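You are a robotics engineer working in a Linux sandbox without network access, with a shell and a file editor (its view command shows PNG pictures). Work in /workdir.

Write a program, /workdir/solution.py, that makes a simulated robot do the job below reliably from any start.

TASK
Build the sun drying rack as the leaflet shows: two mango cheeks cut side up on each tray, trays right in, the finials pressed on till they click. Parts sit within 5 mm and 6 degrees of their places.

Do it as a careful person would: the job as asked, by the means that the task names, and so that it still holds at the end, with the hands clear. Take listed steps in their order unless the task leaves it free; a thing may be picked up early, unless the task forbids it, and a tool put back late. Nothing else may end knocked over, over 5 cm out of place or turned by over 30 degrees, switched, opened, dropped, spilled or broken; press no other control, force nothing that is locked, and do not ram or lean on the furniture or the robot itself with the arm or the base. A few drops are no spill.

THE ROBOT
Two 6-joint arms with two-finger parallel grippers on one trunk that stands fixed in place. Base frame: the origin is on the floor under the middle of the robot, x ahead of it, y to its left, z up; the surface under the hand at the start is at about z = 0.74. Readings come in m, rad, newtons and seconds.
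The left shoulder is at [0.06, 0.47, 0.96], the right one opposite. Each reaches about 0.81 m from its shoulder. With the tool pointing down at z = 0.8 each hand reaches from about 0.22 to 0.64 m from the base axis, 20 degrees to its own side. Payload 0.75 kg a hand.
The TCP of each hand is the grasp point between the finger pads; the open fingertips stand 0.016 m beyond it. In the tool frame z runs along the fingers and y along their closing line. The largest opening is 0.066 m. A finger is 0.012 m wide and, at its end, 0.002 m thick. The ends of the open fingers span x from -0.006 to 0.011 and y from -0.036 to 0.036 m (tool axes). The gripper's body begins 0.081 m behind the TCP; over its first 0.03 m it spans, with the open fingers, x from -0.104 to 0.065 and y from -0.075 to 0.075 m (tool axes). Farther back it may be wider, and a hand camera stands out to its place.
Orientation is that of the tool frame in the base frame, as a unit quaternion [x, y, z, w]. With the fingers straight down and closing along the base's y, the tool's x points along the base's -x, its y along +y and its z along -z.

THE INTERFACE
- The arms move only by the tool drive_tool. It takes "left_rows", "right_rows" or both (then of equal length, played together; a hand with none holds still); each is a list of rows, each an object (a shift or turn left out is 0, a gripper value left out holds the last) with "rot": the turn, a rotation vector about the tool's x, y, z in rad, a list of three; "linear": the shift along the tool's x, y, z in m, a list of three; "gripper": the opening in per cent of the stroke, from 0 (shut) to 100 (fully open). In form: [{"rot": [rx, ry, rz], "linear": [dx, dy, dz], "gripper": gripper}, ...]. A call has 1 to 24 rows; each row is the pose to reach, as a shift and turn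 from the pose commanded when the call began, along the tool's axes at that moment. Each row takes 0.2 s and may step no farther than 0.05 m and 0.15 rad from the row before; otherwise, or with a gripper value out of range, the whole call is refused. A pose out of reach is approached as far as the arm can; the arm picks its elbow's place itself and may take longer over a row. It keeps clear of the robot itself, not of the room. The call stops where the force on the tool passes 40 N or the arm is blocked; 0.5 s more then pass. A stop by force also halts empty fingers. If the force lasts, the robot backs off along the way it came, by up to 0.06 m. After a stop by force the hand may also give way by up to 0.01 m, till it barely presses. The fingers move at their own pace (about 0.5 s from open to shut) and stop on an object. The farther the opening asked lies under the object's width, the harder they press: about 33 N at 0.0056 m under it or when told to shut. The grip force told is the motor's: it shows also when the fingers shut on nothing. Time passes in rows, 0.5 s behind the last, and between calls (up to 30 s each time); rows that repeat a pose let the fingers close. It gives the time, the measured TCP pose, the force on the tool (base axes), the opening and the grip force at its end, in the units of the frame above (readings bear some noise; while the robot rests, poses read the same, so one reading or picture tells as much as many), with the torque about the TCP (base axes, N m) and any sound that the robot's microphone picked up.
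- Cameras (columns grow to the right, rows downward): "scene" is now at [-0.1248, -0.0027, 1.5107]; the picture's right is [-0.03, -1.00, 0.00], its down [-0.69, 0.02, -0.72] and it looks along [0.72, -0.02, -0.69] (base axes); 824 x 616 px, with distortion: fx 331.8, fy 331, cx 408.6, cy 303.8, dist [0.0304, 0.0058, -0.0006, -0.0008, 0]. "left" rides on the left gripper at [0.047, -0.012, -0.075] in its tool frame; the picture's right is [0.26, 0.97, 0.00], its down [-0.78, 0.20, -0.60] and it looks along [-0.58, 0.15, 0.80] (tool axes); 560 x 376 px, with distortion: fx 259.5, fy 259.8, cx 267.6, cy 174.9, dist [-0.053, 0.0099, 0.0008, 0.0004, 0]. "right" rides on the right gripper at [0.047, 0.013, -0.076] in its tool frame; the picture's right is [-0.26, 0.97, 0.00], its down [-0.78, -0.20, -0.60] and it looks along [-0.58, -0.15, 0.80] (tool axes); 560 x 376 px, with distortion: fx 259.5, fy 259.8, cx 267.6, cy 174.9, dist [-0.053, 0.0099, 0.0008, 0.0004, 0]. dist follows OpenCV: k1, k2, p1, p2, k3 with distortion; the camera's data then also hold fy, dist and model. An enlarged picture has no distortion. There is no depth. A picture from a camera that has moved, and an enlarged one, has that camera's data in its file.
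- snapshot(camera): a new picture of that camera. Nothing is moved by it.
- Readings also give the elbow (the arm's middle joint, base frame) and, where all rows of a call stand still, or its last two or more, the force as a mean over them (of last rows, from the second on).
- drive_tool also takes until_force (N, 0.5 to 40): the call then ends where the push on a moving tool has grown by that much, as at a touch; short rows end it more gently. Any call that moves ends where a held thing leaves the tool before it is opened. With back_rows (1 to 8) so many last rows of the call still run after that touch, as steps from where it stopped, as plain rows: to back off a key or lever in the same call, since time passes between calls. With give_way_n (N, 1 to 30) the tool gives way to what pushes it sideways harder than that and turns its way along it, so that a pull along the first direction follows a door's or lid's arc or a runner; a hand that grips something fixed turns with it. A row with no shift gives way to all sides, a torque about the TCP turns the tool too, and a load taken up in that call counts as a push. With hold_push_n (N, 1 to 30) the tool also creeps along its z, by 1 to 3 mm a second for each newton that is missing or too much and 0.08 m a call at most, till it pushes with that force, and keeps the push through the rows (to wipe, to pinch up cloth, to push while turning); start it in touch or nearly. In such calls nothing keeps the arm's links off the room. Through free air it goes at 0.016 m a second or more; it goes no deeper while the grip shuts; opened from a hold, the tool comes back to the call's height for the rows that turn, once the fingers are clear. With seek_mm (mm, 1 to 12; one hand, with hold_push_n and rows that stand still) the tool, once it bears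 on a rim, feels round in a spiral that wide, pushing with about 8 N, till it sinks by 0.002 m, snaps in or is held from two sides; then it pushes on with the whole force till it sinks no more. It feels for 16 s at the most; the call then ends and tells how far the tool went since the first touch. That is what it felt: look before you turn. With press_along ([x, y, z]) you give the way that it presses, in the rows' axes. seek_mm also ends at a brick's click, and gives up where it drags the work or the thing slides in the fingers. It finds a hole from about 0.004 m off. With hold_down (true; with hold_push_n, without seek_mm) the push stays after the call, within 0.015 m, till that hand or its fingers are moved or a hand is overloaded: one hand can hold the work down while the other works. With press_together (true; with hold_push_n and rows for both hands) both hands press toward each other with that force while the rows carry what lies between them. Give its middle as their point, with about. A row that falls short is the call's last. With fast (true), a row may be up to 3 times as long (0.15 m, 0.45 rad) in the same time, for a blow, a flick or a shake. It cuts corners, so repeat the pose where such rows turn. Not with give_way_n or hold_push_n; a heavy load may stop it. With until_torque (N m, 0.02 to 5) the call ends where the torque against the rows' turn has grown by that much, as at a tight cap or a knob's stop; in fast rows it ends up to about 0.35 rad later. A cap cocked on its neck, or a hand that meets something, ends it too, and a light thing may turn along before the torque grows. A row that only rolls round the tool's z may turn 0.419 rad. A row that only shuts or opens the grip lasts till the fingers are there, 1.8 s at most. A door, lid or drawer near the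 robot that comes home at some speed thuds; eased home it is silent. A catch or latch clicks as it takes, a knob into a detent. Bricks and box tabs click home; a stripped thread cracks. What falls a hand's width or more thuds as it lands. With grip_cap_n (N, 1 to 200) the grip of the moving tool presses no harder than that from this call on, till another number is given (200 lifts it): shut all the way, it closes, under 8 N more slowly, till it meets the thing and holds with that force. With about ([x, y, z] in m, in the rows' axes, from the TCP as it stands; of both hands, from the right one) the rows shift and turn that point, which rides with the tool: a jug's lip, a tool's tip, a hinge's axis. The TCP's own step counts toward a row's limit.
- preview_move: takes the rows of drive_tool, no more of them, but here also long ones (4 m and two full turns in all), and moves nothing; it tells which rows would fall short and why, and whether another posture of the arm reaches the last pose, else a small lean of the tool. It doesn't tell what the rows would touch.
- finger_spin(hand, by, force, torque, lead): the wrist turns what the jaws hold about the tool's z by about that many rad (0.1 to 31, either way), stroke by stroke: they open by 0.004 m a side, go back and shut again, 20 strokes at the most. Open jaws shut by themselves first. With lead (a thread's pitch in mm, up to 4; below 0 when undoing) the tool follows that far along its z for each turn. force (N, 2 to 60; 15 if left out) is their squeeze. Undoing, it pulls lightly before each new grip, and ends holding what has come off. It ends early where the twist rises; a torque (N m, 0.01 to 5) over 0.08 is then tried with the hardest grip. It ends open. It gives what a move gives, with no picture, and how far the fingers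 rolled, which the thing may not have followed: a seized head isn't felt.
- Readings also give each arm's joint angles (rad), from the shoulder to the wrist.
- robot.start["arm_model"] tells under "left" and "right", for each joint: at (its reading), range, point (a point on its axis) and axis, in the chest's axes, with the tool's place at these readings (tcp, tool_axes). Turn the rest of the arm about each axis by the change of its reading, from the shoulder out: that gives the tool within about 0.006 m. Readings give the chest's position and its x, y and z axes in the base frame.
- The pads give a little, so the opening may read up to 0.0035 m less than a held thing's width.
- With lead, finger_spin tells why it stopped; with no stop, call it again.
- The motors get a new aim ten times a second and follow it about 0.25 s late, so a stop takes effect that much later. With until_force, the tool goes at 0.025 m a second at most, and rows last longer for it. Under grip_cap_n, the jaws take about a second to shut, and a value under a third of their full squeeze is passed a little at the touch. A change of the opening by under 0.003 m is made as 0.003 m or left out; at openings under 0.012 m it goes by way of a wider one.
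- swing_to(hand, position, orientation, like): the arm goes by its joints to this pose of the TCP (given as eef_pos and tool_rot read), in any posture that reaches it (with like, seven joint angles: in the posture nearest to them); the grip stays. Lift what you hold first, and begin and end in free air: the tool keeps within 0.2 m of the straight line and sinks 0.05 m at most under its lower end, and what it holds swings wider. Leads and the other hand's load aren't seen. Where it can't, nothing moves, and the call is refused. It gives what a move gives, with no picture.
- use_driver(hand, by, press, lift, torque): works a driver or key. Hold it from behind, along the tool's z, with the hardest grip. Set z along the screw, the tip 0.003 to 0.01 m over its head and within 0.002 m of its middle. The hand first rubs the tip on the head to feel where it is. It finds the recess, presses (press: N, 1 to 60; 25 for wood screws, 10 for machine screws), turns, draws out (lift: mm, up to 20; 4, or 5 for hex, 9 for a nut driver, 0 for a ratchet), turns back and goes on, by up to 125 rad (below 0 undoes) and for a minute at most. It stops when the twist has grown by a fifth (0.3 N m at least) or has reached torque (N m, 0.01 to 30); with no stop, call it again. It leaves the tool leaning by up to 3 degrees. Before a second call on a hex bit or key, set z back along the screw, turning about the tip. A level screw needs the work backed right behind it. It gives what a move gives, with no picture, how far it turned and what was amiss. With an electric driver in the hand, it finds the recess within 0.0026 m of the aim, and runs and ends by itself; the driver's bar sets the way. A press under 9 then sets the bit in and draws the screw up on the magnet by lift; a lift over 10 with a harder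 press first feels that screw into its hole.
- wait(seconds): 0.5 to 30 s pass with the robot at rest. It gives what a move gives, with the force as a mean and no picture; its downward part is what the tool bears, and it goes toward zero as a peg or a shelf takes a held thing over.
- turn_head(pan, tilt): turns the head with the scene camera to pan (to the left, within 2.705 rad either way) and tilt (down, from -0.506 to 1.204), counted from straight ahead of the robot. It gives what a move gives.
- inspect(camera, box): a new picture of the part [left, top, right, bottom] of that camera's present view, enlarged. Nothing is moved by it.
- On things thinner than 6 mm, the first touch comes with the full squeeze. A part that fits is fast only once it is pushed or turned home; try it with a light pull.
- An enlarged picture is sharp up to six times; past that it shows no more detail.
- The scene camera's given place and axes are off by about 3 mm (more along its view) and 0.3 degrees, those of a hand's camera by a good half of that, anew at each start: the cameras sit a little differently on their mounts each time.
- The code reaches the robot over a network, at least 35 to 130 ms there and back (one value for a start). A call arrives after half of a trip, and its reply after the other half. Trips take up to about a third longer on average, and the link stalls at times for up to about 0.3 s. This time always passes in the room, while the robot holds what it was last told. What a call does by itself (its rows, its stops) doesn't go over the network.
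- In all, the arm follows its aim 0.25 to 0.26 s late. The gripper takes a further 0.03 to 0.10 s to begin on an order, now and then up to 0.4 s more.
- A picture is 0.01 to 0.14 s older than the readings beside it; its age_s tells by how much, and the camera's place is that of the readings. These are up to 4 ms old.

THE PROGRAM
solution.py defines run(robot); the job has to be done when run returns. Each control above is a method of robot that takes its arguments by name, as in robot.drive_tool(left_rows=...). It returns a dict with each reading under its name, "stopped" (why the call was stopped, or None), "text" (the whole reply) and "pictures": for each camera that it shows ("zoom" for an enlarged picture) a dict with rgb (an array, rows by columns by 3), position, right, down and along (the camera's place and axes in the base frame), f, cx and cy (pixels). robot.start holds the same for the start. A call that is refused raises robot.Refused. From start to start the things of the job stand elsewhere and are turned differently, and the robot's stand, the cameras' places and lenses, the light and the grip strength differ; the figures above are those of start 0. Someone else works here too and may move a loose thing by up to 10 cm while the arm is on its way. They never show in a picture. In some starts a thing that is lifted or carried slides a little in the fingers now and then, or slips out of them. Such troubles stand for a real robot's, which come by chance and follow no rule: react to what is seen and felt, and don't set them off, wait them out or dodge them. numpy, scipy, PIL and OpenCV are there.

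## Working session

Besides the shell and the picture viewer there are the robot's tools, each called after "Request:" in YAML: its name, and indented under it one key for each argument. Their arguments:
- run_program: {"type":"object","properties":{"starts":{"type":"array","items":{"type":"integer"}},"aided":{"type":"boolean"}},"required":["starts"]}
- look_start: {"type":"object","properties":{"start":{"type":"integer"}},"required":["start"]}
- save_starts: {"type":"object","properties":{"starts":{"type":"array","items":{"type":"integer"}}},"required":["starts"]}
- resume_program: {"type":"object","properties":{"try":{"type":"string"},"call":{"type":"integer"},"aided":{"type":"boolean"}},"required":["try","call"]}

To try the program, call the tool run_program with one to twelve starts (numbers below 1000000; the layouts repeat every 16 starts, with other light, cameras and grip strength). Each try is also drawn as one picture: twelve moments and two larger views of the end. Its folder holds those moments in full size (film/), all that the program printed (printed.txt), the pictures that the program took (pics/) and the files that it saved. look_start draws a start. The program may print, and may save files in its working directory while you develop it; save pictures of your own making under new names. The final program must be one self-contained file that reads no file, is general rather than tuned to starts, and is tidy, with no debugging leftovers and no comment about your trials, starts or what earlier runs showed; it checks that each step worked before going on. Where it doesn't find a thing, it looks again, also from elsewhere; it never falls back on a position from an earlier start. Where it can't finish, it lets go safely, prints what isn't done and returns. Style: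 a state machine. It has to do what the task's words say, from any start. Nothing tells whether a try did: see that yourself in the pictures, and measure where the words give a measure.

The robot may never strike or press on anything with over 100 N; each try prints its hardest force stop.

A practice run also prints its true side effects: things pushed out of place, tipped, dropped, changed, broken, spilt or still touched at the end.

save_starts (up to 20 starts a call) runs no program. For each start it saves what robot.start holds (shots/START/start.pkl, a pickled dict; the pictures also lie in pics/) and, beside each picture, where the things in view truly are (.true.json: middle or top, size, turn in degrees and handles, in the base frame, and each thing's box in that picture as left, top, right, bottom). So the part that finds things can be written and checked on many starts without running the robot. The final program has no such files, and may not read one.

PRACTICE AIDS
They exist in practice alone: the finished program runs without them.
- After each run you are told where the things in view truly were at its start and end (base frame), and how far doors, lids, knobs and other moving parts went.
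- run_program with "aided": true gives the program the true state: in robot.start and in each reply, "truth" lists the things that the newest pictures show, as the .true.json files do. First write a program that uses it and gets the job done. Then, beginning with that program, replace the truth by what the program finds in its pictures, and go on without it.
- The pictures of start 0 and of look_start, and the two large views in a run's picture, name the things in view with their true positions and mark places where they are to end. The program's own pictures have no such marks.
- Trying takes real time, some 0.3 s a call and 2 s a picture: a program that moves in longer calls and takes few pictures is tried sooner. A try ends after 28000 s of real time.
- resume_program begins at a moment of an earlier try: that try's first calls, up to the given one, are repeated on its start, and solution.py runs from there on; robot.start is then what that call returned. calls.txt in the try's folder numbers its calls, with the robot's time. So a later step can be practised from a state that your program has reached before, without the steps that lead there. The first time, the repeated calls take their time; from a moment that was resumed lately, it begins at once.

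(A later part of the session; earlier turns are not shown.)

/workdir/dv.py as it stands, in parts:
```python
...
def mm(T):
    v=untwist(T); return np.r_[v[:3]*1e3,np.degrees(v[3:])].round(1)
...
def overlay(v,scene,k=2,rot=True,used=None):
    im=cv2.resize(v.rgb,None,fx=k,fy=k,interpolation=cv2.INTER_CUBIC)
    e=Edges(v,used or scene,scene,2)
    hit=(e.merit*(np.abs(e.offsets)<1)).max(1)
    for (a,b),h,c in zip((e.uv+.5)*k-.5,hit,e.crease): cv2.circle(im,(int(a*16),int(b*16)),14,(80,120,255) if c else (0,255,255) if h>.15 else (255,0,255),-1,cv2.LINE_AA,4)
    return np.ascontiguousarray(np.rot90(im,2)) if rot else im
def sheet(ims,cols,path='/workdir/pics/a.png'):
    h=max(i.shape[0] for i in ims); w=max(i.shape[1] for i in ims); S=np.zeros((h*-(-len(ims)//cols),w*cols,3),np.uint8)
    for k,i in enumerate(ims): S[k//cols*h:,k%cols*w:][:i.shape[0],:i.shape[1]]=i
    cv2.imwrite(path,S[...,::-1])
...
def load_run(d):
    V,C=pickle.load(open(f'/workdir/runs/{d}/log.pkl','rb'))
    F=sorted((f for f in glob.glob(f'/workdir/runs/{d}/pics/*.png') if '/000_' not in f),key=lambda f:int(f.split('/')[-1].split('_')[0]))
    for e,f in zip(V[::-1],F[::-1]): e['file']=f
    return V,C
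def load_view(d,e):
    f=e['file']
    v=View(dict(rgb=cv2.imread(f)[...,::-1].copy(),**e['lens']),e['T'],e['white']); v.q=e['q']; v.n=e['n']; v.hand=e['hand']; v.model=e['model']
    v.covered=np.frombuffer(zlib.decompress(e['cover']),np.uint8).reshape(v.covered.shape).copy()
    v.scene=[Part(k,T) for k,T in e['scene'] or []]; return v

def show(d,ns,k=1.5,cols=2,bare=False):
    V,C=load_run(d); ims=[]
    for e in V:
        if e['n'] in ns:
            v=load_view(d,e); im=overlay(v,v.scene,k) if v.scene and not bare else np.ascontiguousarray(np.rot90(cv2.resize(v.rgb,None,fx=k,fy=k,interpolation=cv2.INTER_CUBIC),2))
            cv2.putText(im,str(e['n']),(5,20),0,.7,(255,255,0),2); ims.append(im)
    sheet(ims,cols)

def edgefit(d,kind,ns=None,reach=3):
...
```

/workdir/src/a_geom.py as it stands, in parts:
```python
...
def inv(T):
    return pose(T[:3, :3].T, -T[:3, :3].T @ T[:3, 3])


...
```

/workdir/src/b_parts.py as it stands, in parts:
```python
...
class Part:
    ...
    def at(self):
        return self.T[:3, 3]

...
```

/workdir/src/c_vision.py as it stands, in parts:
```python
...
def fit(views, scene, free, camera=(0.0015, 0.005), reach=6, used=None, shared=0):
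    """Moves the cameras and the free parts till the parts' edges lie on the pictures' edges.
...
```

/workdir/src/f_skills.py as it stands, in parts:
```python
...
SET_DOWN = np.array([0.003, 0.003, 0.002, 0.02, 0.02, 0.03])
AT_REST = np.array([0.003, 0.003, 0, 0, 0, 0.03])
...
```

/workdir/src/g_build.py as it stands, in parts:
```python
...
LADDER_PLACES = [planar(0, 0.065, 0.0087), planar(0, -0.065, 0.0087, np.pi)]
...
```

```bash
cd /workdir && grep -v "^  at grasp\|^  closed" runs/011_start12/log.txt | cut -c1-130 | head -150
```

```text
== checkpoint 101 move_aside t 174.3 0
pick cheek right grasp [-2.0 -0.0 28.0 | 180.0 0.0 0.0]
  recheck 104 cheek 57 0.92 [-0.3 0.9 -0.0 | 0.0 -0.0 1.1]
  measure 111 0.2 45 0.84 moved [-0.4 0.2 -0.9 | -0.0 -0.4 0.1]
  lowered [1.2 0.9 0.6 | 0.4 -0.1 -0.0] [0.7, 2.0, 2.3]
  recheck 116 cheek 57 0.86 [-0.8 1.2 -0.0 | -0.0 -0.0 -0.6]
  put [0.4 2.1 -0.0 | -0.0 -0.0 -0.7]
== checkpoint 116 slide_in t 198.7 24
pick tray left grasp [-62.3 0.0 21.3 | 0.0 145.0 0.0]
  recheck 118 tray 168 0.29 [-0.3 -0.1 -0.0 | 0.0 -0.0 0.2]
TROUBLE 118 the tray is not where it was
== checkpoint 118 search t 198.7 28
  guess tray [0.552 0.202 0.748] 441 [0.81]
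== checkpoint 124 slide_in t 210.3 38
pick tray left grasp [-62.3 0.0 21.3 | 0.0 145.0 0.0]
  recheck 126 tray 164 0.65 [-0.4 0.5 0.0 | 0.0 -0.0 0.1]
  measure 135 1 270 0.84 moved [1.0 1.9 0.3 | 0.1 -0.1 0.4]
  measure 140 0.2 158 0.77 moved [-1.1 0.0 -0.1 | 0.2 0.3 -0.2]
  align [-0.8 -0.6 0.5 | 0.1 0.2 -0.3]
  measure 142 0.2 155 0.77 moved [0.2 -0.1 0.3 | -0.2 -0.2 -0.1]
  in -0.075 [-75.5 -0.3 3.4 | -0.6 0.1 0.0] [-6.1, 11.5, 1.9]
  measure 144 0.2 53 0.93 moved [0.1 0.0 0.2 | -0.2 -0.2 0.1]
  in -0.01 [-10.0 -0.2 2.3 | -0.2 -0.2 0.4] [-8.8, 15.3, 2.2]
  home [-0.1 -0.3 2.2 | -0.0 0.2 0.3] [-14.7, 18.9, 6.0]
  confirm 148 tray 50 0.81 [-1.4 -0.5 2.4 | -0.4 0.1 0.2]
== checkpoint 148 draw_out t 238.8 90
pick tray right grasp [-60.3 0.0 21.7 | 0.0 155.0 0.0]
  recheck 151 tray 119 0.79 [0.3 -0.7 -0.0 | -0.0 -0.0 -0.5]
  measure 158 0.2 65 0.78 moved [0.2 0.3 0.1 | 0.2 -0.2 0.1]
  lowered [1.0 -0.7 1.0 | 0.3 -0.2 -0.3] [-5.7, -7.7, 5.2]
  recheck 163 tray 129 0.77 [-0.1 0.8 -0.0 | -0.0 -0.0 -0.0]
  put [0.8 0.1 -0.0 | -0.0 -0.0 -0.3]
== checkpoint 163 lay_cheek t 276.8 117
pick cheek right grasp [-0.1 0.0 28.2 | 0.0 165.0 0.0]
  recheck 165 cheek 57 0.95 [1.6 0.3 -0.0 | 0.0 0.0 0.3]
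  measure 172 0.2 43 0.93 moved [1.0 0.9 -0.5 | 0.1 -0.2 -0.2]
  recheck 172 tray 63 0.71 [0.5 -0.6 0.0 | -0.0 -0.0 0.2]
  lowered [0.1 -0.7 -1.0 | -0.3 -0.1 -0.1] [-1.7, -1.3, 3.6]
  recheck 177 cheek 57 0.81 [-1.0 -0.5 -0.0 | -0.0 -0.0 -2.4]
  put [-0.6 -1.8 -0.0 | 0.0 0.0 -2.2]
== checkpoint 177 lay_cheek t 294.0 140
pick cheek right grasp [1.3 0.0 28.1 | 0.0 175.0 0.0]
  recheck 179 cheek 57 0.81 [0.4 0.8 -0.0 | 0.0 0.0 0.1]
  measure 185 0.2 44 0.73 moved [0.5 0.1 -0.9 | 0.0 0.3 -0.1]
  recheck 185 tray 36 0.56 [-0.9 0.9 0.0 | 0.0 0.0 -0.8]
  lowered [-0.0 -0.9 0.2 | -0.1 0.1 0.1] [-0.5, -1.7, 4.7]
  recheck 190 cheek 57 0.84 [0.2 0.5 -0.0 | 0.0 0.0 0.3]
  put [-1.0 0.3 -0.0 | 0.0 0.0 -0.3]
== checkpoint 190 slide_in t 312.2 162
pick tray right grasp [-60.3 0.0 21.7 | 0.0 155.0 0.0]
  recheck 192 tray 123 0.74 [0.3 -0.3 -0.0 | -0.0 -0.0 0.6]
  measure 201 1 235 0.82 moved [1.7 1.5 0.7 | -0.5 0.7 -0.3]
  measure 205 0.2 138 0.84 moved [-1.2 -0.9 0.0 | -0.1 0.4 -0.3]
  align [-1.6 -0.9 0.1 | -0.1 0.5 -0.1]
  measure 210 0.2 147 0.79 moved [-0.4 0.0 0.1 | -0.0 0.1 0.2]
  align [0.1 0.2 1.2 | -0.2 -0.0 0.4]
  measure 212 0.2 113 0.8 moved [-0.5 -0.1 0.2 | -0.0 -0.2 0.0]
  in -0.075 [-76.4 0.3 4.1 | -0.1 -0.0 -0.1] [-8.5, -12.6, 1.4]
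  measure 214 0.2 54 0.75 moved [-0.4 -0.1 0.4 | -0.1 -0.5 0.0]
  in -0.01 [-11.4 2.5 5.2 | -0.1 -0.8 0.2] [-12.8, -14.2, 2.9]
  home [-2.2 2.9 4.4 | -0.1 -0.0 0.1] [-18.1, -18.6, 7.0]
  confirm 218 tray 107 0.64 [-1.5 1.0 3.4 | -0.9 -0.1 -1.0]
== checkpoint 218 slide_in t 345.4 216
pick tray left grasp [-61.3 0.0 21.5 | 0.0 150.0 0.0]
  recheck 220 tray 164 0.58 [-0.2 0.1 0.0 | -0.0 -0.0 0.0]
  measure 231 1 218 0.74 moved [-0.4 1.7 1.4 | -0.2 0.9 0.3]
  measure 236 0.2 116 0.68 moved [-0.7 0.1 0.0 | 0.0 0.0 -0.1]
  align [-0.8 -0.2 0.2 | 0.0 -0.0 -0.2]
  measure 238 0.2 155 0.67 moved [0.1 -0.1 0.4 | -0.1 -0.1 -0.2]
  in -0.075 [-74.5 -0.9 4.7 | -0.5 -0.1 -0.0] [-6.8, 13.3, 0.5]
  measure 240 0.2 112 0.7 moved [-1.4 0.2 -0.2 | -0.1 -0.0 -0.1]
  in -0.01 [-11.8 -0.9 3.8 | -0.5 -0.0 0.2] [-10.2, 15.5, 1.8]
  home [-2.0 -5.2 4.4 | -0.7 0.2 -0.0] [-14.6, 17.4, 4.5]
  confirm 244 tray 155 0.71 [-1.9 -0.1 2.8 | -0.2 -0.1 0.2]
== checkpoint 244 draw_out t 372.6 274
pick tray right grasp [-60.3 0.0 21.7 | 0.0 155.0 0.0]
  recheck 247 tray 119 0.85 [0.4 -0.5 0.0 | -0.0 -0.0 -0.2]
  measure 254 0.2 62 0.65 moved [-0.1 -0.6 0.2 | 0.1 -0.2 -0.5]
  lowered [-0.1 0.3 0.7 | -0.1 0.1 -0.1] [-5.8, -10.5, 3.0]
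  recheck 260 tray 128 0.87 [1.1 0.7 0.0 | -0.0 -0.0 0.0]
  put [1.0 1.0 0.0 | -0.0 -0.0 -0.0]
== checkpoint 260 lay_cheek t 412.9 304
pick cheek right grasp [-0.1 0.0 28.2 | 0.0 165.0 0.0]
  recheck 262 cheek 57 0.79 [1.1 0.6 -0.0 | 0.0 0.0 0.1]
  measure 270 0.2 44 0.6 moved [0.3 -0.0 -0.8 | 0.0 0.1 -0.1]
  recheck 270 tray 58 0.75 [0.3 0.5 0.0 | -0.0 -0.0 0.0]
  lowered [-0.4 -0.2 -0.4 | -0.1 0.1 0.2] [-1.4, -2.5, 5.7]
  recheck 278 cheek 57 0.75 [-0.1 0.2 -0.0 | 0.0 0.0 -0.1]
  put [-0.2 0.5 -0.0 | 0.0 0.0 0.1]
== checkpoint 278 lay_cheek t 439.5 330
pick cheek right grasp [-2.0 -0.0 28.0 | 180.0 0.0 0.0]
  recheck 280 cheek 57 0.88 [-0.9 0.6 -0.0 | -0.0 -0.0 1.4]
  measure 288 0.2 43 0.7 moved [0.2 0.2 -0.5 | 0.0 0.2 -0.1]
  recheck 288 tray 79 0.78 [-0.5 -0.1 0.0 | -0.0 -0.0 -0.1]
  lowered [0.2 0.2 0.5 | -0.1 -0.1 0.0] [2.7, 3.8, 2.6]
  recheck 295 cheek 57 0.68 [0.0 -0.4 -0.0 | 0.0 -0.0 0.2]
  put [-0.4 -0.3 -0.0 | 0.0 0.0 0.1]
== checkpoint 295 slide_in t 465.5 357
pick tray right grasp [-61.3 0.0 21.5 | 0.0 150.0 0.0]
  recheck 298 tray 141 0.78 [0.1 0.3 -0.0 | -0.0 -0.0 0.1]
  measure 307 1 250 0.8 moved [1.6 2.0 1.0 | -0.6 0.5 -0.1]
  measure 312 0.2 164 0.7 moved [-1.2 -0.6 -0.1 | -0.0 0.4 -0.1]
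  align [-1.2 0.4 1.6 | 0.3 0.3 -0.3]
  measure 314 0.2 169 0.7 moved [-0.1 -0.2 0.2 | 0.0 0.1 0.0]
  align [-0.3 0.0 0.8 | -0.0 0.1 -0.0]
  measure 316 0.2 136 0.66 moved [-0.7 -0.2 0.0 | -0.1 -0.1 0.0]
  in -0.075 [-75.4 -0.3 4.3 | -0.1 -0.2 0.0] [-6.6, -12.5, 0.9]
  measure 318 1 66 0.66 moved [1.0 -6.2 1.7 | -2.2 2.1 -3.7]
  in -0.01 [-10.2 -4.0 6.9 | -2.2 1.7 -3.6] [-11.5, -13.8, 2.2]
  home [-2.3 4.1 7.7 | 0.6 0.1 -0.2] [4.2, 12.3, 0.4]
  confirm 322 tray 110 0.56 [1.1 3.2 8.3 | 0.9 -0.2 -1.4]
TROUBLE 322 the tray is not in its place
== checkpoint 322 bring_tray t 506.4 420
pick tray left grasp [-59.3 0.0 21.7 | 0.0 160.0 0.0]
  recheck 324 tray 129 0.69 [-1.0 0.0 -0.0 | 0.0 -0.0 -0.1]
  measure 335 1 61 0.7 moved [-1.1 -2.2 0.0 | -0.2 0.1 -0.3]
  lowered [0.9 -0.7 0.5 | -0.2 -0.2 -0.3] [0.5, -1.9, 3.3]
  recheck 343 tray 117 0.75 [0.6 3.3 0.0 | 0.0 -0.0 0.3]
  put [1.5 2.6 0.0 | -0.0 -0.0 0.0]
== checkpoint 343 lay_cheek t 522.5 453
pick cheek right grasp [-4.0 -0.0 27.2 | 178.5 0.0 23.5]
  recheck 345 cheek 57 0.92 [-0.7 -0.6 -0.0 | 0.0 -0.0 0.2]
  measure 353 0.2 45 0.7 moved [-0.8 0.1 -0.9 | -0.0 -0.2 0.2]
  recheck 353 tray 71 0.89 [-0.3 0.1 0.0 | 0.0 0.0 -0.1]
  lowered [0.2 -0.7 -0.6 | -0.0 -0.0 0.2] [2.7, 5.2, 4.0]
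  recheck 360 cheek 57 0.72 [0.2 -0.1 -0.0 | -0.0 -0.0 0.6]
  put [0.1 -0.6 -0.0 | -0.0 0.0 0.7]
== checkpoint 360 lay_cheek t 566.0 482
pick cheek right grasp [-2.0 -0.0 28.0 | 180.0 0.0 0.0]
  recheck 362 cheek 57 0.91 [-1.0 0.4 -0.0 | -0.0 -0.0 1.7]
  measure 369 0.2 45 0.66 moved [-0.7 0.3 -0.5 | -0.0 -0.4 0.2]
  recheck 369 tray 74 0.73 [-0.2 0.1 0.0 | 0.0 -0.0 -0.0]
  lowered [-0.0 -0.1 1.6 | 0.2 -0.0 -0.0] [2.4, 3.6, 2.6]
  recheck 376 cheek 57 0.75 [-0.4 0.3 0.0 | 0.0 0.0 -0.3]
  put [-0.7 0.3 0.0 | -0.0 0.0 -0.4]
== checkpoint 376 slide_in t 590.1 506
pick tray right grasp [-61.3 0.0 21.5 | 0.0 150.0 0.0]
  recheck 379 tray 137 0.72 [0.3 -0.4 0.0 | 0.0 -0.0 -0.7]
  measure 389 1 157 0.83 moved [1.7 0.3 1.4 | 0.5 0.9 -0.1]
  measure 392 1 127 0.78 moved [-2.0 -1.2 -5.7 | -2.1 3.7 0.2]
  align [-1.5 -0.4 -5.9 | -2.0 3.7 0.3]
  measure 394 1 130 0.69 moved [1.2 4.4 2.7 | -1.1 0.7 2.4]
  align [1.6 4.0 3.5 | -1.0 0.6 2.4]
  measure 399 0.2 128 0.73 moved [-0.4 0.1 -2.2 | 0.1 2.0 0.2]
  align [1.4 1.5 -0.4 | 0.6 1.9 0.2]
  measure 401 0.2 122 0.73 moved [0.3 0.6 -1.3 | 0.0 1.0 0.5]
  align [0.3 1.2 -0.3 | 0.2 1.3 0.6]
  measure 403 0.2 124 0.71 moved [0.1 -0.0 -0.0 | 0.2 0.2 0.1]
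  align [0.1 0.2 -0.8 | 0.1 0.3 0.2]
  measure 405 1 160 0.5 moved [3.0 -0.6 2.1 | -0.6 -3.0 -0.4]
```

View /workdir/runs/011_start12/film.png

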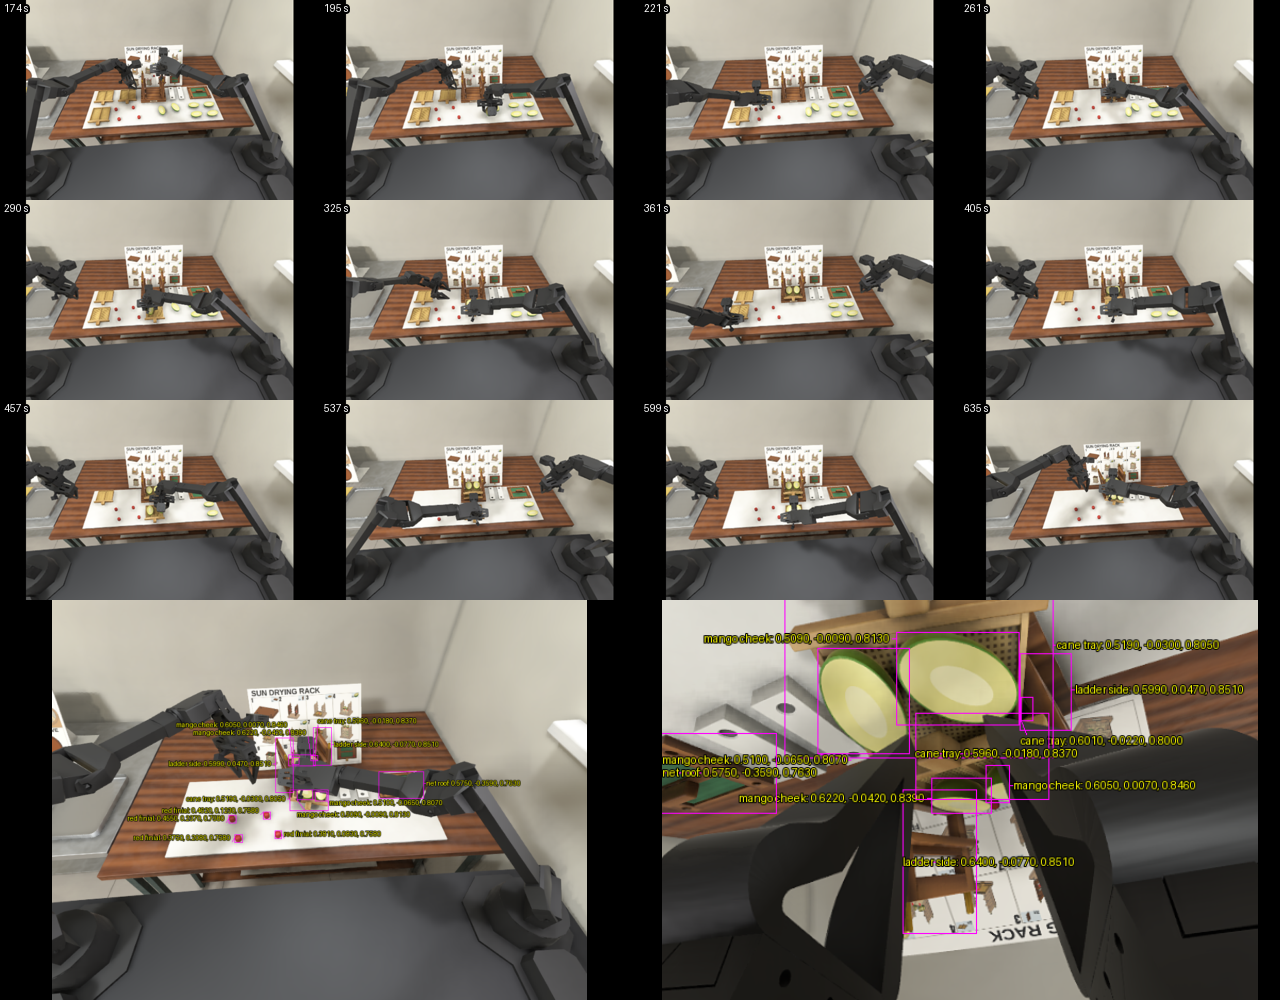

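```bash
cd /workdir && python3 -c "
from dv import *
show('011_start12',[305,307,316,318,322,247],k=1,cols=2)
"
```

```text
(no output)
```

View /workdir/pics/a.png

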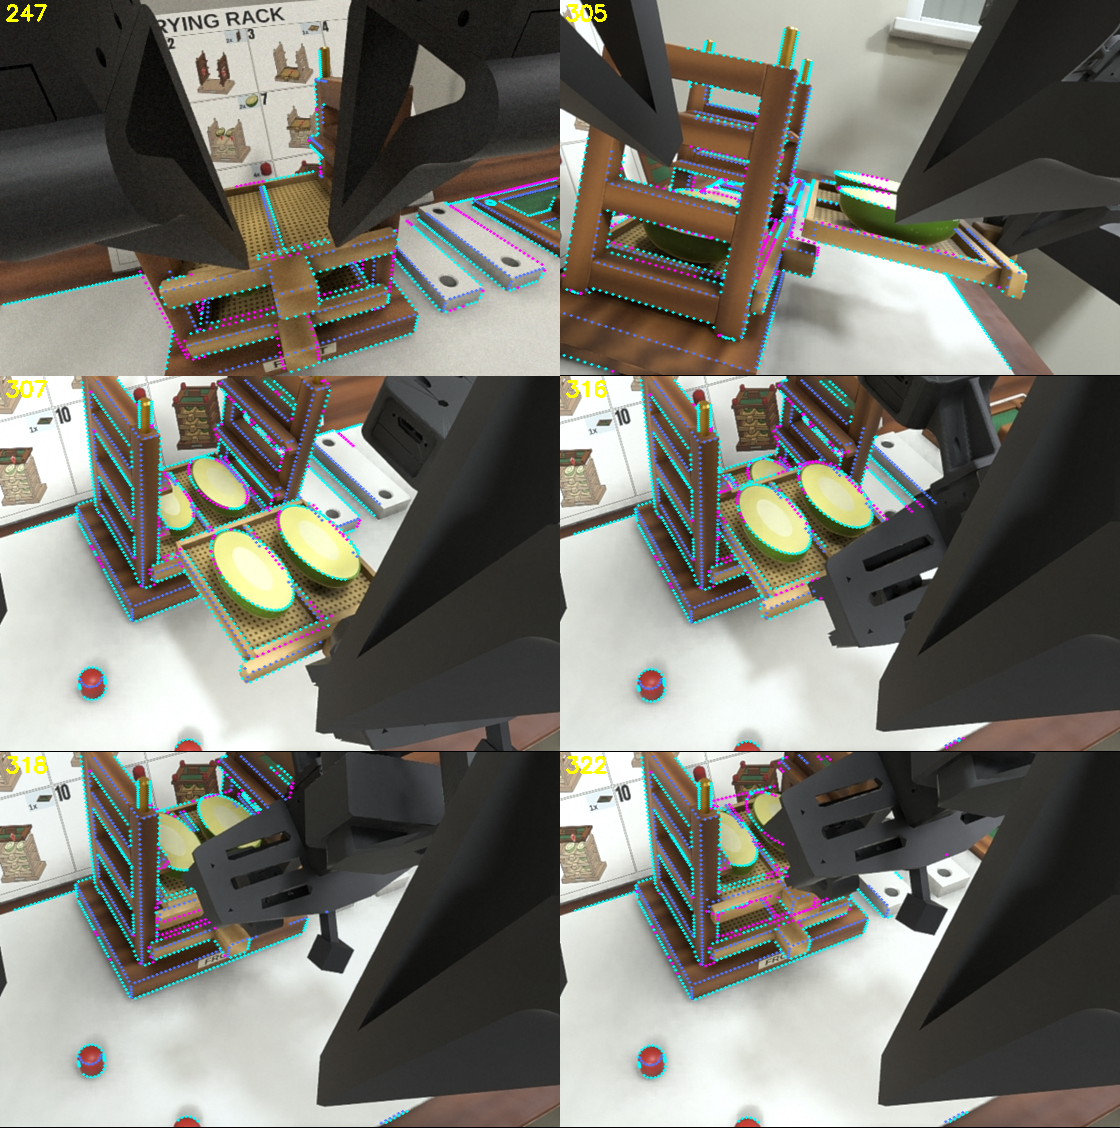

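```bash
cd /workdir && echo 'def run(robot): robot.wait(seconds=1)' > solution.py
```

```text
(no output)
```

Request:
resume_program:
  try: "runs/011_start12"
  call: 322

```text
start 12: the program ran to its end; ended at 508 s after 1 calls; force stops 0; side effects: none; picture: runs/012_start12/film.png
truly, at the start (base frame, m): ladder side middle [0.575, -0.157, 0.842], turned -90.0 degrees; ladder side middle [0.575, -0.222, 0.842], turned -90.0 degrees; cane tray middle [0.573, 0.168, 0.757], turned -90.0 degrees; mango cheek middle [0.419, -0.067, 0.759], turned -78.0 degrees; mango cheek middle [0.438, -0.16, 0.759], turned -63.0 degrees; cane tray middle [0.573, 0.333, 0.757], turned -90.0 degrees; mango cheek middle [0.372, -0.287, 0.759], turned 5.0 degrees; mango cheek middle [0.447, -0.287, 0.759], turned 0.0 degrees; cane tray middle [0.411, 0.333, 0.757], turned -90.0 degrees; mango cheek middle [0.372, -0.392, 0.759], turned 10.0 degrees; mango cheek middle [0.447, -0.392, 0.759], turned 5.0 degrees; net roof middle [0.575, -0.359, 0.763], turned -90.0 degrees; red finial middle [0.375, 0.208, 0.758], turned -90.0 degrees; red finial middle [0.455, 0.237, 0.758], turned -58.0 degrees; red finial middle [0.381, 0.083, 0.758], turned 162.0 degrees; red finial middle [0.462, 0.123, 0.758], turned 39.0 degrees
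truly, at the end (base frame, m): ladder side middle [0.57, 0.043, 0.85], turned -90.0 degrees; ladder side middle [0.571, -0.075, 0.851], turned 90.0 degrees; cane tray middle [0.553, -0.016, 0.795], turned -90.0 degrees; mango cheek middle [0.567, 0.01, 0.801], turned -91.0 degrees; mango cheek middle [0.569, -0.044, 0.801], turned -90.0 degrees; cane tray middle [0.573, 0.333, 0.757], turned -90.0 degrees; mango cheek middle [0.569, -0.043, 0.847], turned 90.0 degrees; mango cheek middle [0.566, 0.011, 0.847], turned -89.0 degrees; cane tray middle [0.552, -0.016, 0.841], turned -90.0 degrees; mango cheek middle [0.372, -0.392, 0.759], turned 10.0 degrees; mango cheek middle [0.447, -0.392, 0.759], turned 5.0 degrees; net roof middle [0.575, -0.359, 0.763], turned -90.0 degrees; red finial middle [0.375, 0.208, 0.758], turned -90.0 degrees; red finial middle [0.455, 0.237, 0.758], turned -58.0 degrees; red finial middle [0.381, 0.083, 0.758], turned 161.0 degrees; red finial middle [0.462, 0.123, 0.758], turned 39.0 degrees
```

```bash
cd /workdir && cat > t15.py <<'E'
from dv import *
d=sys.argv[1]; V,C=load_run(d)
for ns in eval(sys.argv[2]):
    vs=[load_view(d,e) for e in V if e['n'] in ns]; sc=vs[-1].scene; base=[p for p in sc if p.kind=='base'][0]
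    lad=[p for p in sc if p.kind=='ladder']; b0=base.T
    for r in(6,4): sh=fit(vs,sc,{**{p:np.array([.001,.001,.0005,.02,.01,.01]) for p in lad},**{p:SET_DOWN for p in sc if p.kind in('tray','cheek','roof')},base:AT_REST/3},reach=r)
    print(ns,'base',mm(inv(b0)@base.T)[[0,1,5]],*[(mm(inv(base.T@P)@p.T),sh[p][0],round(float(sh[p][1]),2)) for p,P in zip(sorted(lad,key=lambda p:-p.at[1]),LADDER_PLACES)])
E
python3 t15.py 011_start12 "[(133,135),(151,),(199,201),(229,231),(247,),(305,307),(316,),(318,),(322,),(387,389)]"; python3 -c "
from dv import *
V,C=load_run('011_start12'); print([e['n'] for e in V])"
```

```text
(133, 135) base [ 0.3  0.4 -0.2] (array([-0.5, -0.6,  1.2, -0.2, -0. , -0.1]), 317, 0.86) (array([ 0.5,  0.3,  1.2,  0.1, -0.1, -0.6]), 281, 0.79)
(151,) base [ 0.5 -0.5 -0.1] (array([-1.1,  0.1,  1.2,  0.8, -0.1,  0.3]), 12, 0.65) (array([ 1.5, -0.1,  1.7,  0.1,  0.1, -0.6]), 67, 0.8)
(199, 201) base [ 0.  -0.5 -0.1] (array([-0.1,  0.7,  1. ,  0. ,  0.2, -0.5]), 341, 0.8) (array([-0.8,  0.6,  0.8, -0.1, -0.1,  0.2]), 317, 0.86)
(229, 231) base [ 0.4  0.3 -0.1] (array([-0.1,  0.2,  1.3, -0.3, -0.1, -0.2]), 366, 0.87) (array([ 0.6,  1.1,  1.7,  0.2, -0. , -0. ]), 350, 0.88)
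(247,) base [-0.1 -0.2  0.2] (array([ 0.7,  0.5,  1.4,  0.8,  0.3, -0.2]), 25, 0.87) (array([ 1.4,  0.1,  2. ,  0.5,  0.3, -0.5]), 68, 0.83)
(305, 307) base [ 0.5 -0.4 -0. ] (array([-0.8,  0.8,  1.2,  0.1,  0.2,  0.1]), 462, 0.89) (array([-0.1,  0.2,  0.8, -0.2, -0. ,  0.1]), 297, 0.87)
(316,) base [ 0.4 -0.2  0. ] (array([-0.7,  0.5,  1.5,  0.1,  0.1, -0.1]), 226, 0.91) (array([ 0.6, -0. ,  1.6, -0.2, -0.2, -0.1]), 114, 0.81)
(318,) base [ 0.4 -0.2  0. ] (array([-0.7,  0.5,  1.5,  0.1,  0.1, -0.1]), 219, 0.93) (array([ 0.5, -1. ,  1.5, -0.3, -0.3, -0.4]), 51, 0.81)
(322,) base [ 0.5 -0.2  0. ] (array([-0.9,  0.7,  1.4,  0.2,  0. , -0.1]), 222, 0.9) (array([ 0.1, -0.8,  1.7,  0.9, -0.2, -0.6]), 15, 0.75)
(387, 389) base [ 0.  -0.5  0.1] (array([-0.1,  1. ,  1.5,  0.3,  0. , -0.1]), 377, 0.76) (array([ 0.3, -0.8,  1.5,  0.8, -0.1, -0.1]), 215, 0.8)
[104, 111, 116, 118, 122, 124, 126, 133, 135, 140, 142, 144, 148, 151, 158, 163, 165, 172, 177, 179, 185, 190, 192, 199, 201, 205, 210, 212, 214, 218, 220, 229, 231, 236, 238, 240, 244, 247, 254, 260, 262, 270, 278, 280, 288, 295, 298, 305, 307, 312, 314, 316, 318, 322, 324, 335, 343, 345, 353, 360, 362, 369, 376, 379, 387, 389, 392, 394, 399, 401, 403, 405, 407, 411]
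```

```bash
cd /workdir && python3 -c "
from dv import *
edgefit('011_start12','tray',range(120,316)); print(); edgefit('011_start12','holder',range(100,316))
V,C=load_run('011_start12'); ims=[]
for n,box in ((163,(100,376,120,460)),(133,(0,376,0,560))):
    v=load_view('011_start12',[e for e in V if e['n']==n][0]); a,b,c,d=box; k=1120/(d-c)
    im=overlay(v,v.scene,k,used=[p for p in v.scene if p.kind=='tray']); ims.append(im[int(a*k):int(b*k),int(c*k):int(d*k)][:760])
sheet(ims,1)"
```

```text
[ 69.5 -53.    nan] 27 [ 0.2 -0.6 -0. ] +- [0.6 0.7 1.4] res 0.22
[ nan -1.6  8. ] 1000 [ 0.  -0.1  0.7] +- [1.4 0.  0.1] res 0.3
[ nan -10.   0.] 70 [-0.   0.3 -0.5] +- [1.4 0.2 0.2] res 0.27
[ nan -10.  18.] 112 [ 0.   0.1 -0.8] +- [1.4 0.1 0.2] res 0.35
[ nan -53.  10.] 820 [ 0.  -0.1  0.1] +- [1.4 0.  0.1] res 0.85
[ nan -57.   0.] 436 [-0.   0.  -0.3] +- [1.4 0.1 0.1] res 0.16
[ nan -57.  10.] 977 [0.  0.1 0.2] +- [1.4 0.  0. ] res 0.26
[ nan -65.  13.] 36 [-0.  -0.1  0.1] +- [1.4 0.1 0.2] res 0.29
[-31.  nan  10.] 751 [-0.   0.   0.3] +- [0.  1.4 0.1] res 0.51
[-37.  65.  nan] 33 [-0.8 -0.   0. ] +- [0.2 0.2 1.4] res 0.45
[-37.  nan  13.] 906 [-0.5 -0.   0.5] +- [0.1 1.4 0.1] res 0.57
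[-37. -65.  nan] 42 [-0.5 -0.1  0. ] +- [0.2 0.2 1.4] res 0.24
[-45.4   nan   0. ] 788 [ 0.4 -0.  -0.6] +- [0.1 1.4 0.1] res 0.17
[-45.4   nan  13. ] 717 [ 0.1 -0.   0.1] +- [0.  1.4 0.1] res 0.33
[-45.4   nan  18. ] 80 [-0.5 -0.  -0.5] +- [0.2 1.4 0.2] res 0.48
[-45.4  65.    nan] 53 [ 0.2 -0.2 -0. ] +- [0.2 0.2 1.4] res 0.34
[-45.4 -65.    nan] 57 [ 0.6 -0.1 -0. ] +- [0.2 0.1 1.4] res 0.59
[-69.5   nan   0. ] 119 [ 0.1 -0.  -0.5] +- [0.2 1.4 0.2] res 0.32
[-69.5   nan  18. ] 59 [ 0.2 -0.  -1.8] +- [0.3 1.4 0.2] res 0.84
[-69.5  10.    nan] 70 [0.6 0.1 0. ] +- [0.2 0.2 1.4] res 0.77
[-69.5 -10.    nan] 82 [0.2 0.  0. ] +- [0.2 0.1 1.4] res 0.54
[62. nan 10.] 57 [-0.3  0.   0.8] +- [0.8 1.4 0.6] res 1.72
[69.5  nan 10. ] 1121 [-0.1  0.   0.1] +- [0.1 1.4 0.1] res 0.19
[nan 1.6 8. ] 834 [0.  0.1 0. ] +- [1.4 0.  0.1] res 0.62
[nan 10.  0.] 37 [ 0.  -0.1 -0.3] +- [1.4 0.2 0.3] res 0.3
[nan 10. 18.] 103 [ 0.   0.3 -1.1] +- [1.4 0.1 0.2] res 0.63
[nan 53. 10.] 636 [0.  0.1 0.1] +- [1.4 0.  0.1] res 0.33
[nan 57.  0.] 224 [-0.  -0.  -0.3] +- [1.4 0.1 0.1] res 0.19
[nan 57. 10.] 650 [ 0.  -0.1  0.1] +- [1.4 0.  0.1] res 0.29
[nan 65. 13.] 36 [-0.  -0.2  0.3] +- [1.4 0.1 0.2] res 0.33

[  nan -20.   15.5] 211 [0.  0.7 0.2] +- [1.4 0.3 0.3] res 0.21
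[ nan 16.  15.5] 188 [-0.   0.6  1. ] +- [1.4 0.1 0.5] res 0.3
[-62.  16.  nan] 26 [0.4 0.9 0. ] +- [0.5 0.2 1.4] res 0.29
[-62.  nan   0.] 158 [ 0.2  0.  -0.2] +- [0.4 1.4 0.6] res 0.33
[-62. -20.  nan] 27 [0.6 0.3 0. ] +- [0.4 0.6 1.4] res 0.29
[62.   nan 15.5] 63 [-0.2  0.   0.6] +- [0.6 1.4 0.4] res 0.14
[nan 16.  0.] 301 [ 0.   0.  -0.5] +- [1.4 0.3 0.3] res 0.24
```

View /workdir/pics/a.png

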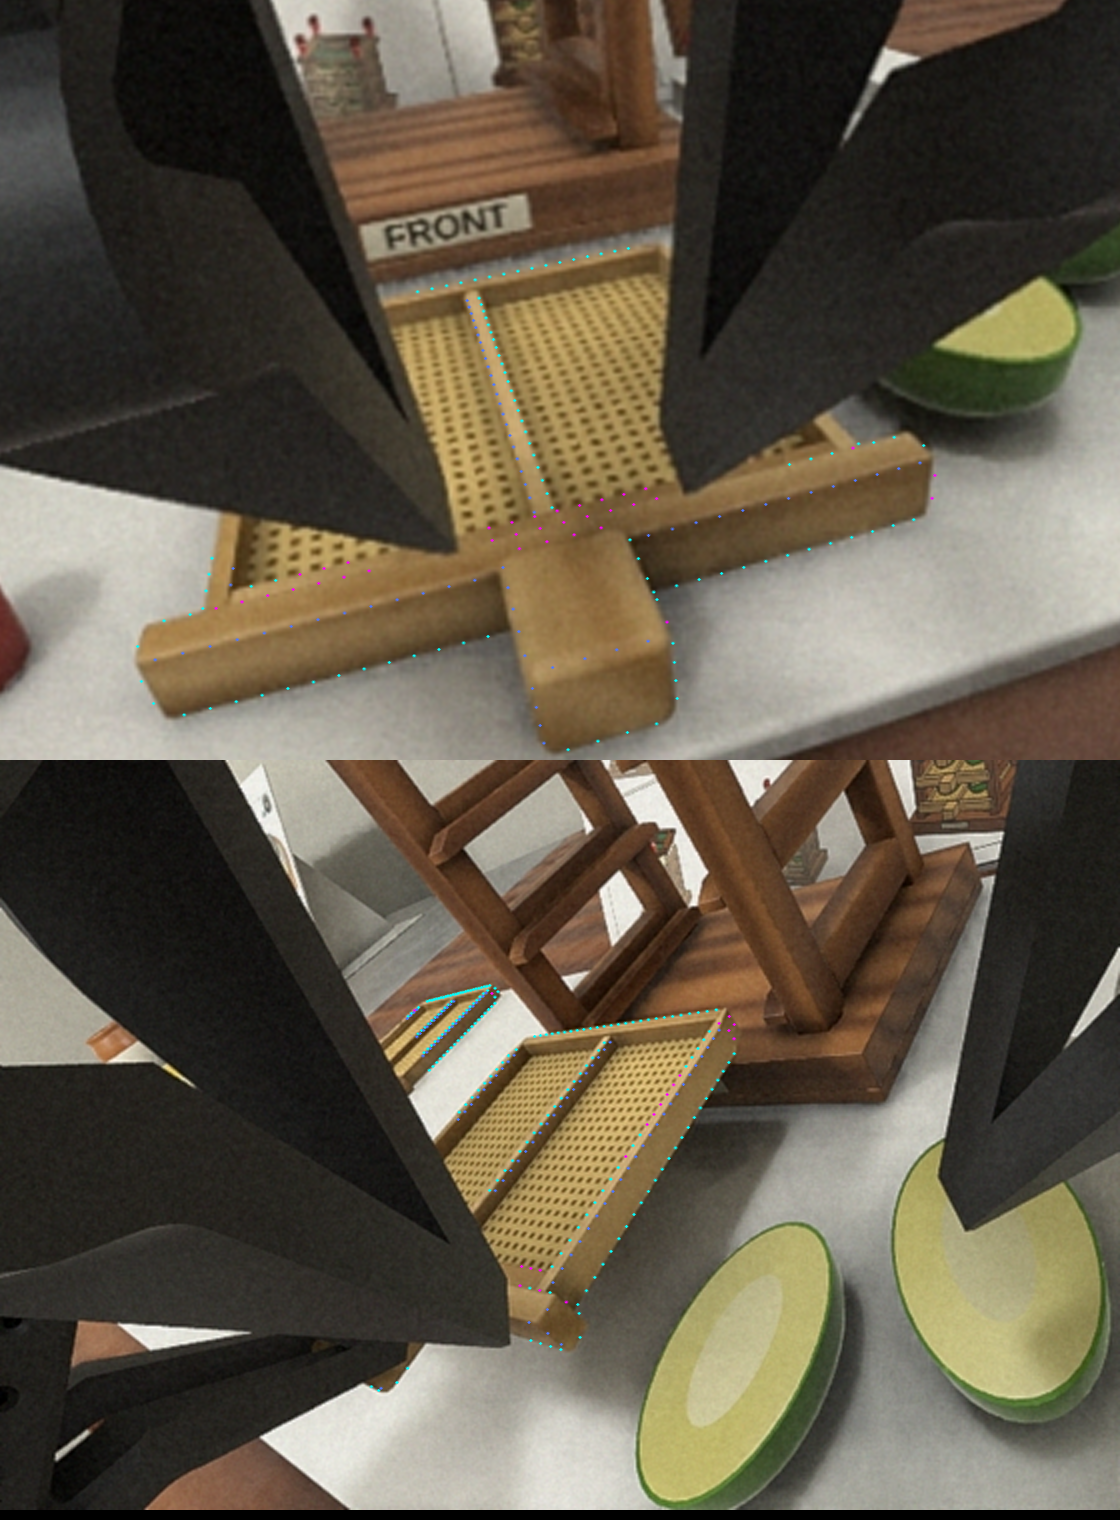

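```bash
cd /workdir && ls && cat mk.sh && wc -l src/*
```

```text
__pycache__
cal2.pkl
coll.py
dv.py
fake.py
geo.py
kin.py
mk.sh
mlib.py
parts0.py
pics
runs
shots
solution.py
src
start0
t1.py
t10.py
t11.py
t12.py
t13.py
t14.py
t15.py
t2.py
t3.py
t3b.py
t4.py
t5.py
t6.py
t7.py
t8.py
t9.py
tile.py
views2.pkl
vis.py
#!/bin/bash
# mk.sh x.py [checkpoint.pkl]
cd /workdir/src; cat [a-h]_*.py z_dev.py > ../solution.py
if [ -n "$2" ]; then (cd ..; python3 -c "
import sys,zlib,base64,re
f='$2'; print('RESUME =',repr((base64.b64encode(zlib.compress(open(f,'rb').read(),9)).decode(),int(re.search(r'ck_(\d+)',f)[1]))))" >> solution.py); fi
cat "$1" >> ../solution.py; python3 -m py_compile ../solution.py
  149 src/a_geom.py
  141 src/b_parts.py
  250 src/c_vision.py
  216 src/d_arm.py
  347 src/e_world.py
  285 src/f_skills.py
  174 src/g_build.py
   80 src/h_job.py
   21 src/x1.py
   20 src/x2.py
   27 src/x3.py
   18 src/x4.py
   11 src/x5.py
   51 src/z_dev.py
 1790 total
```

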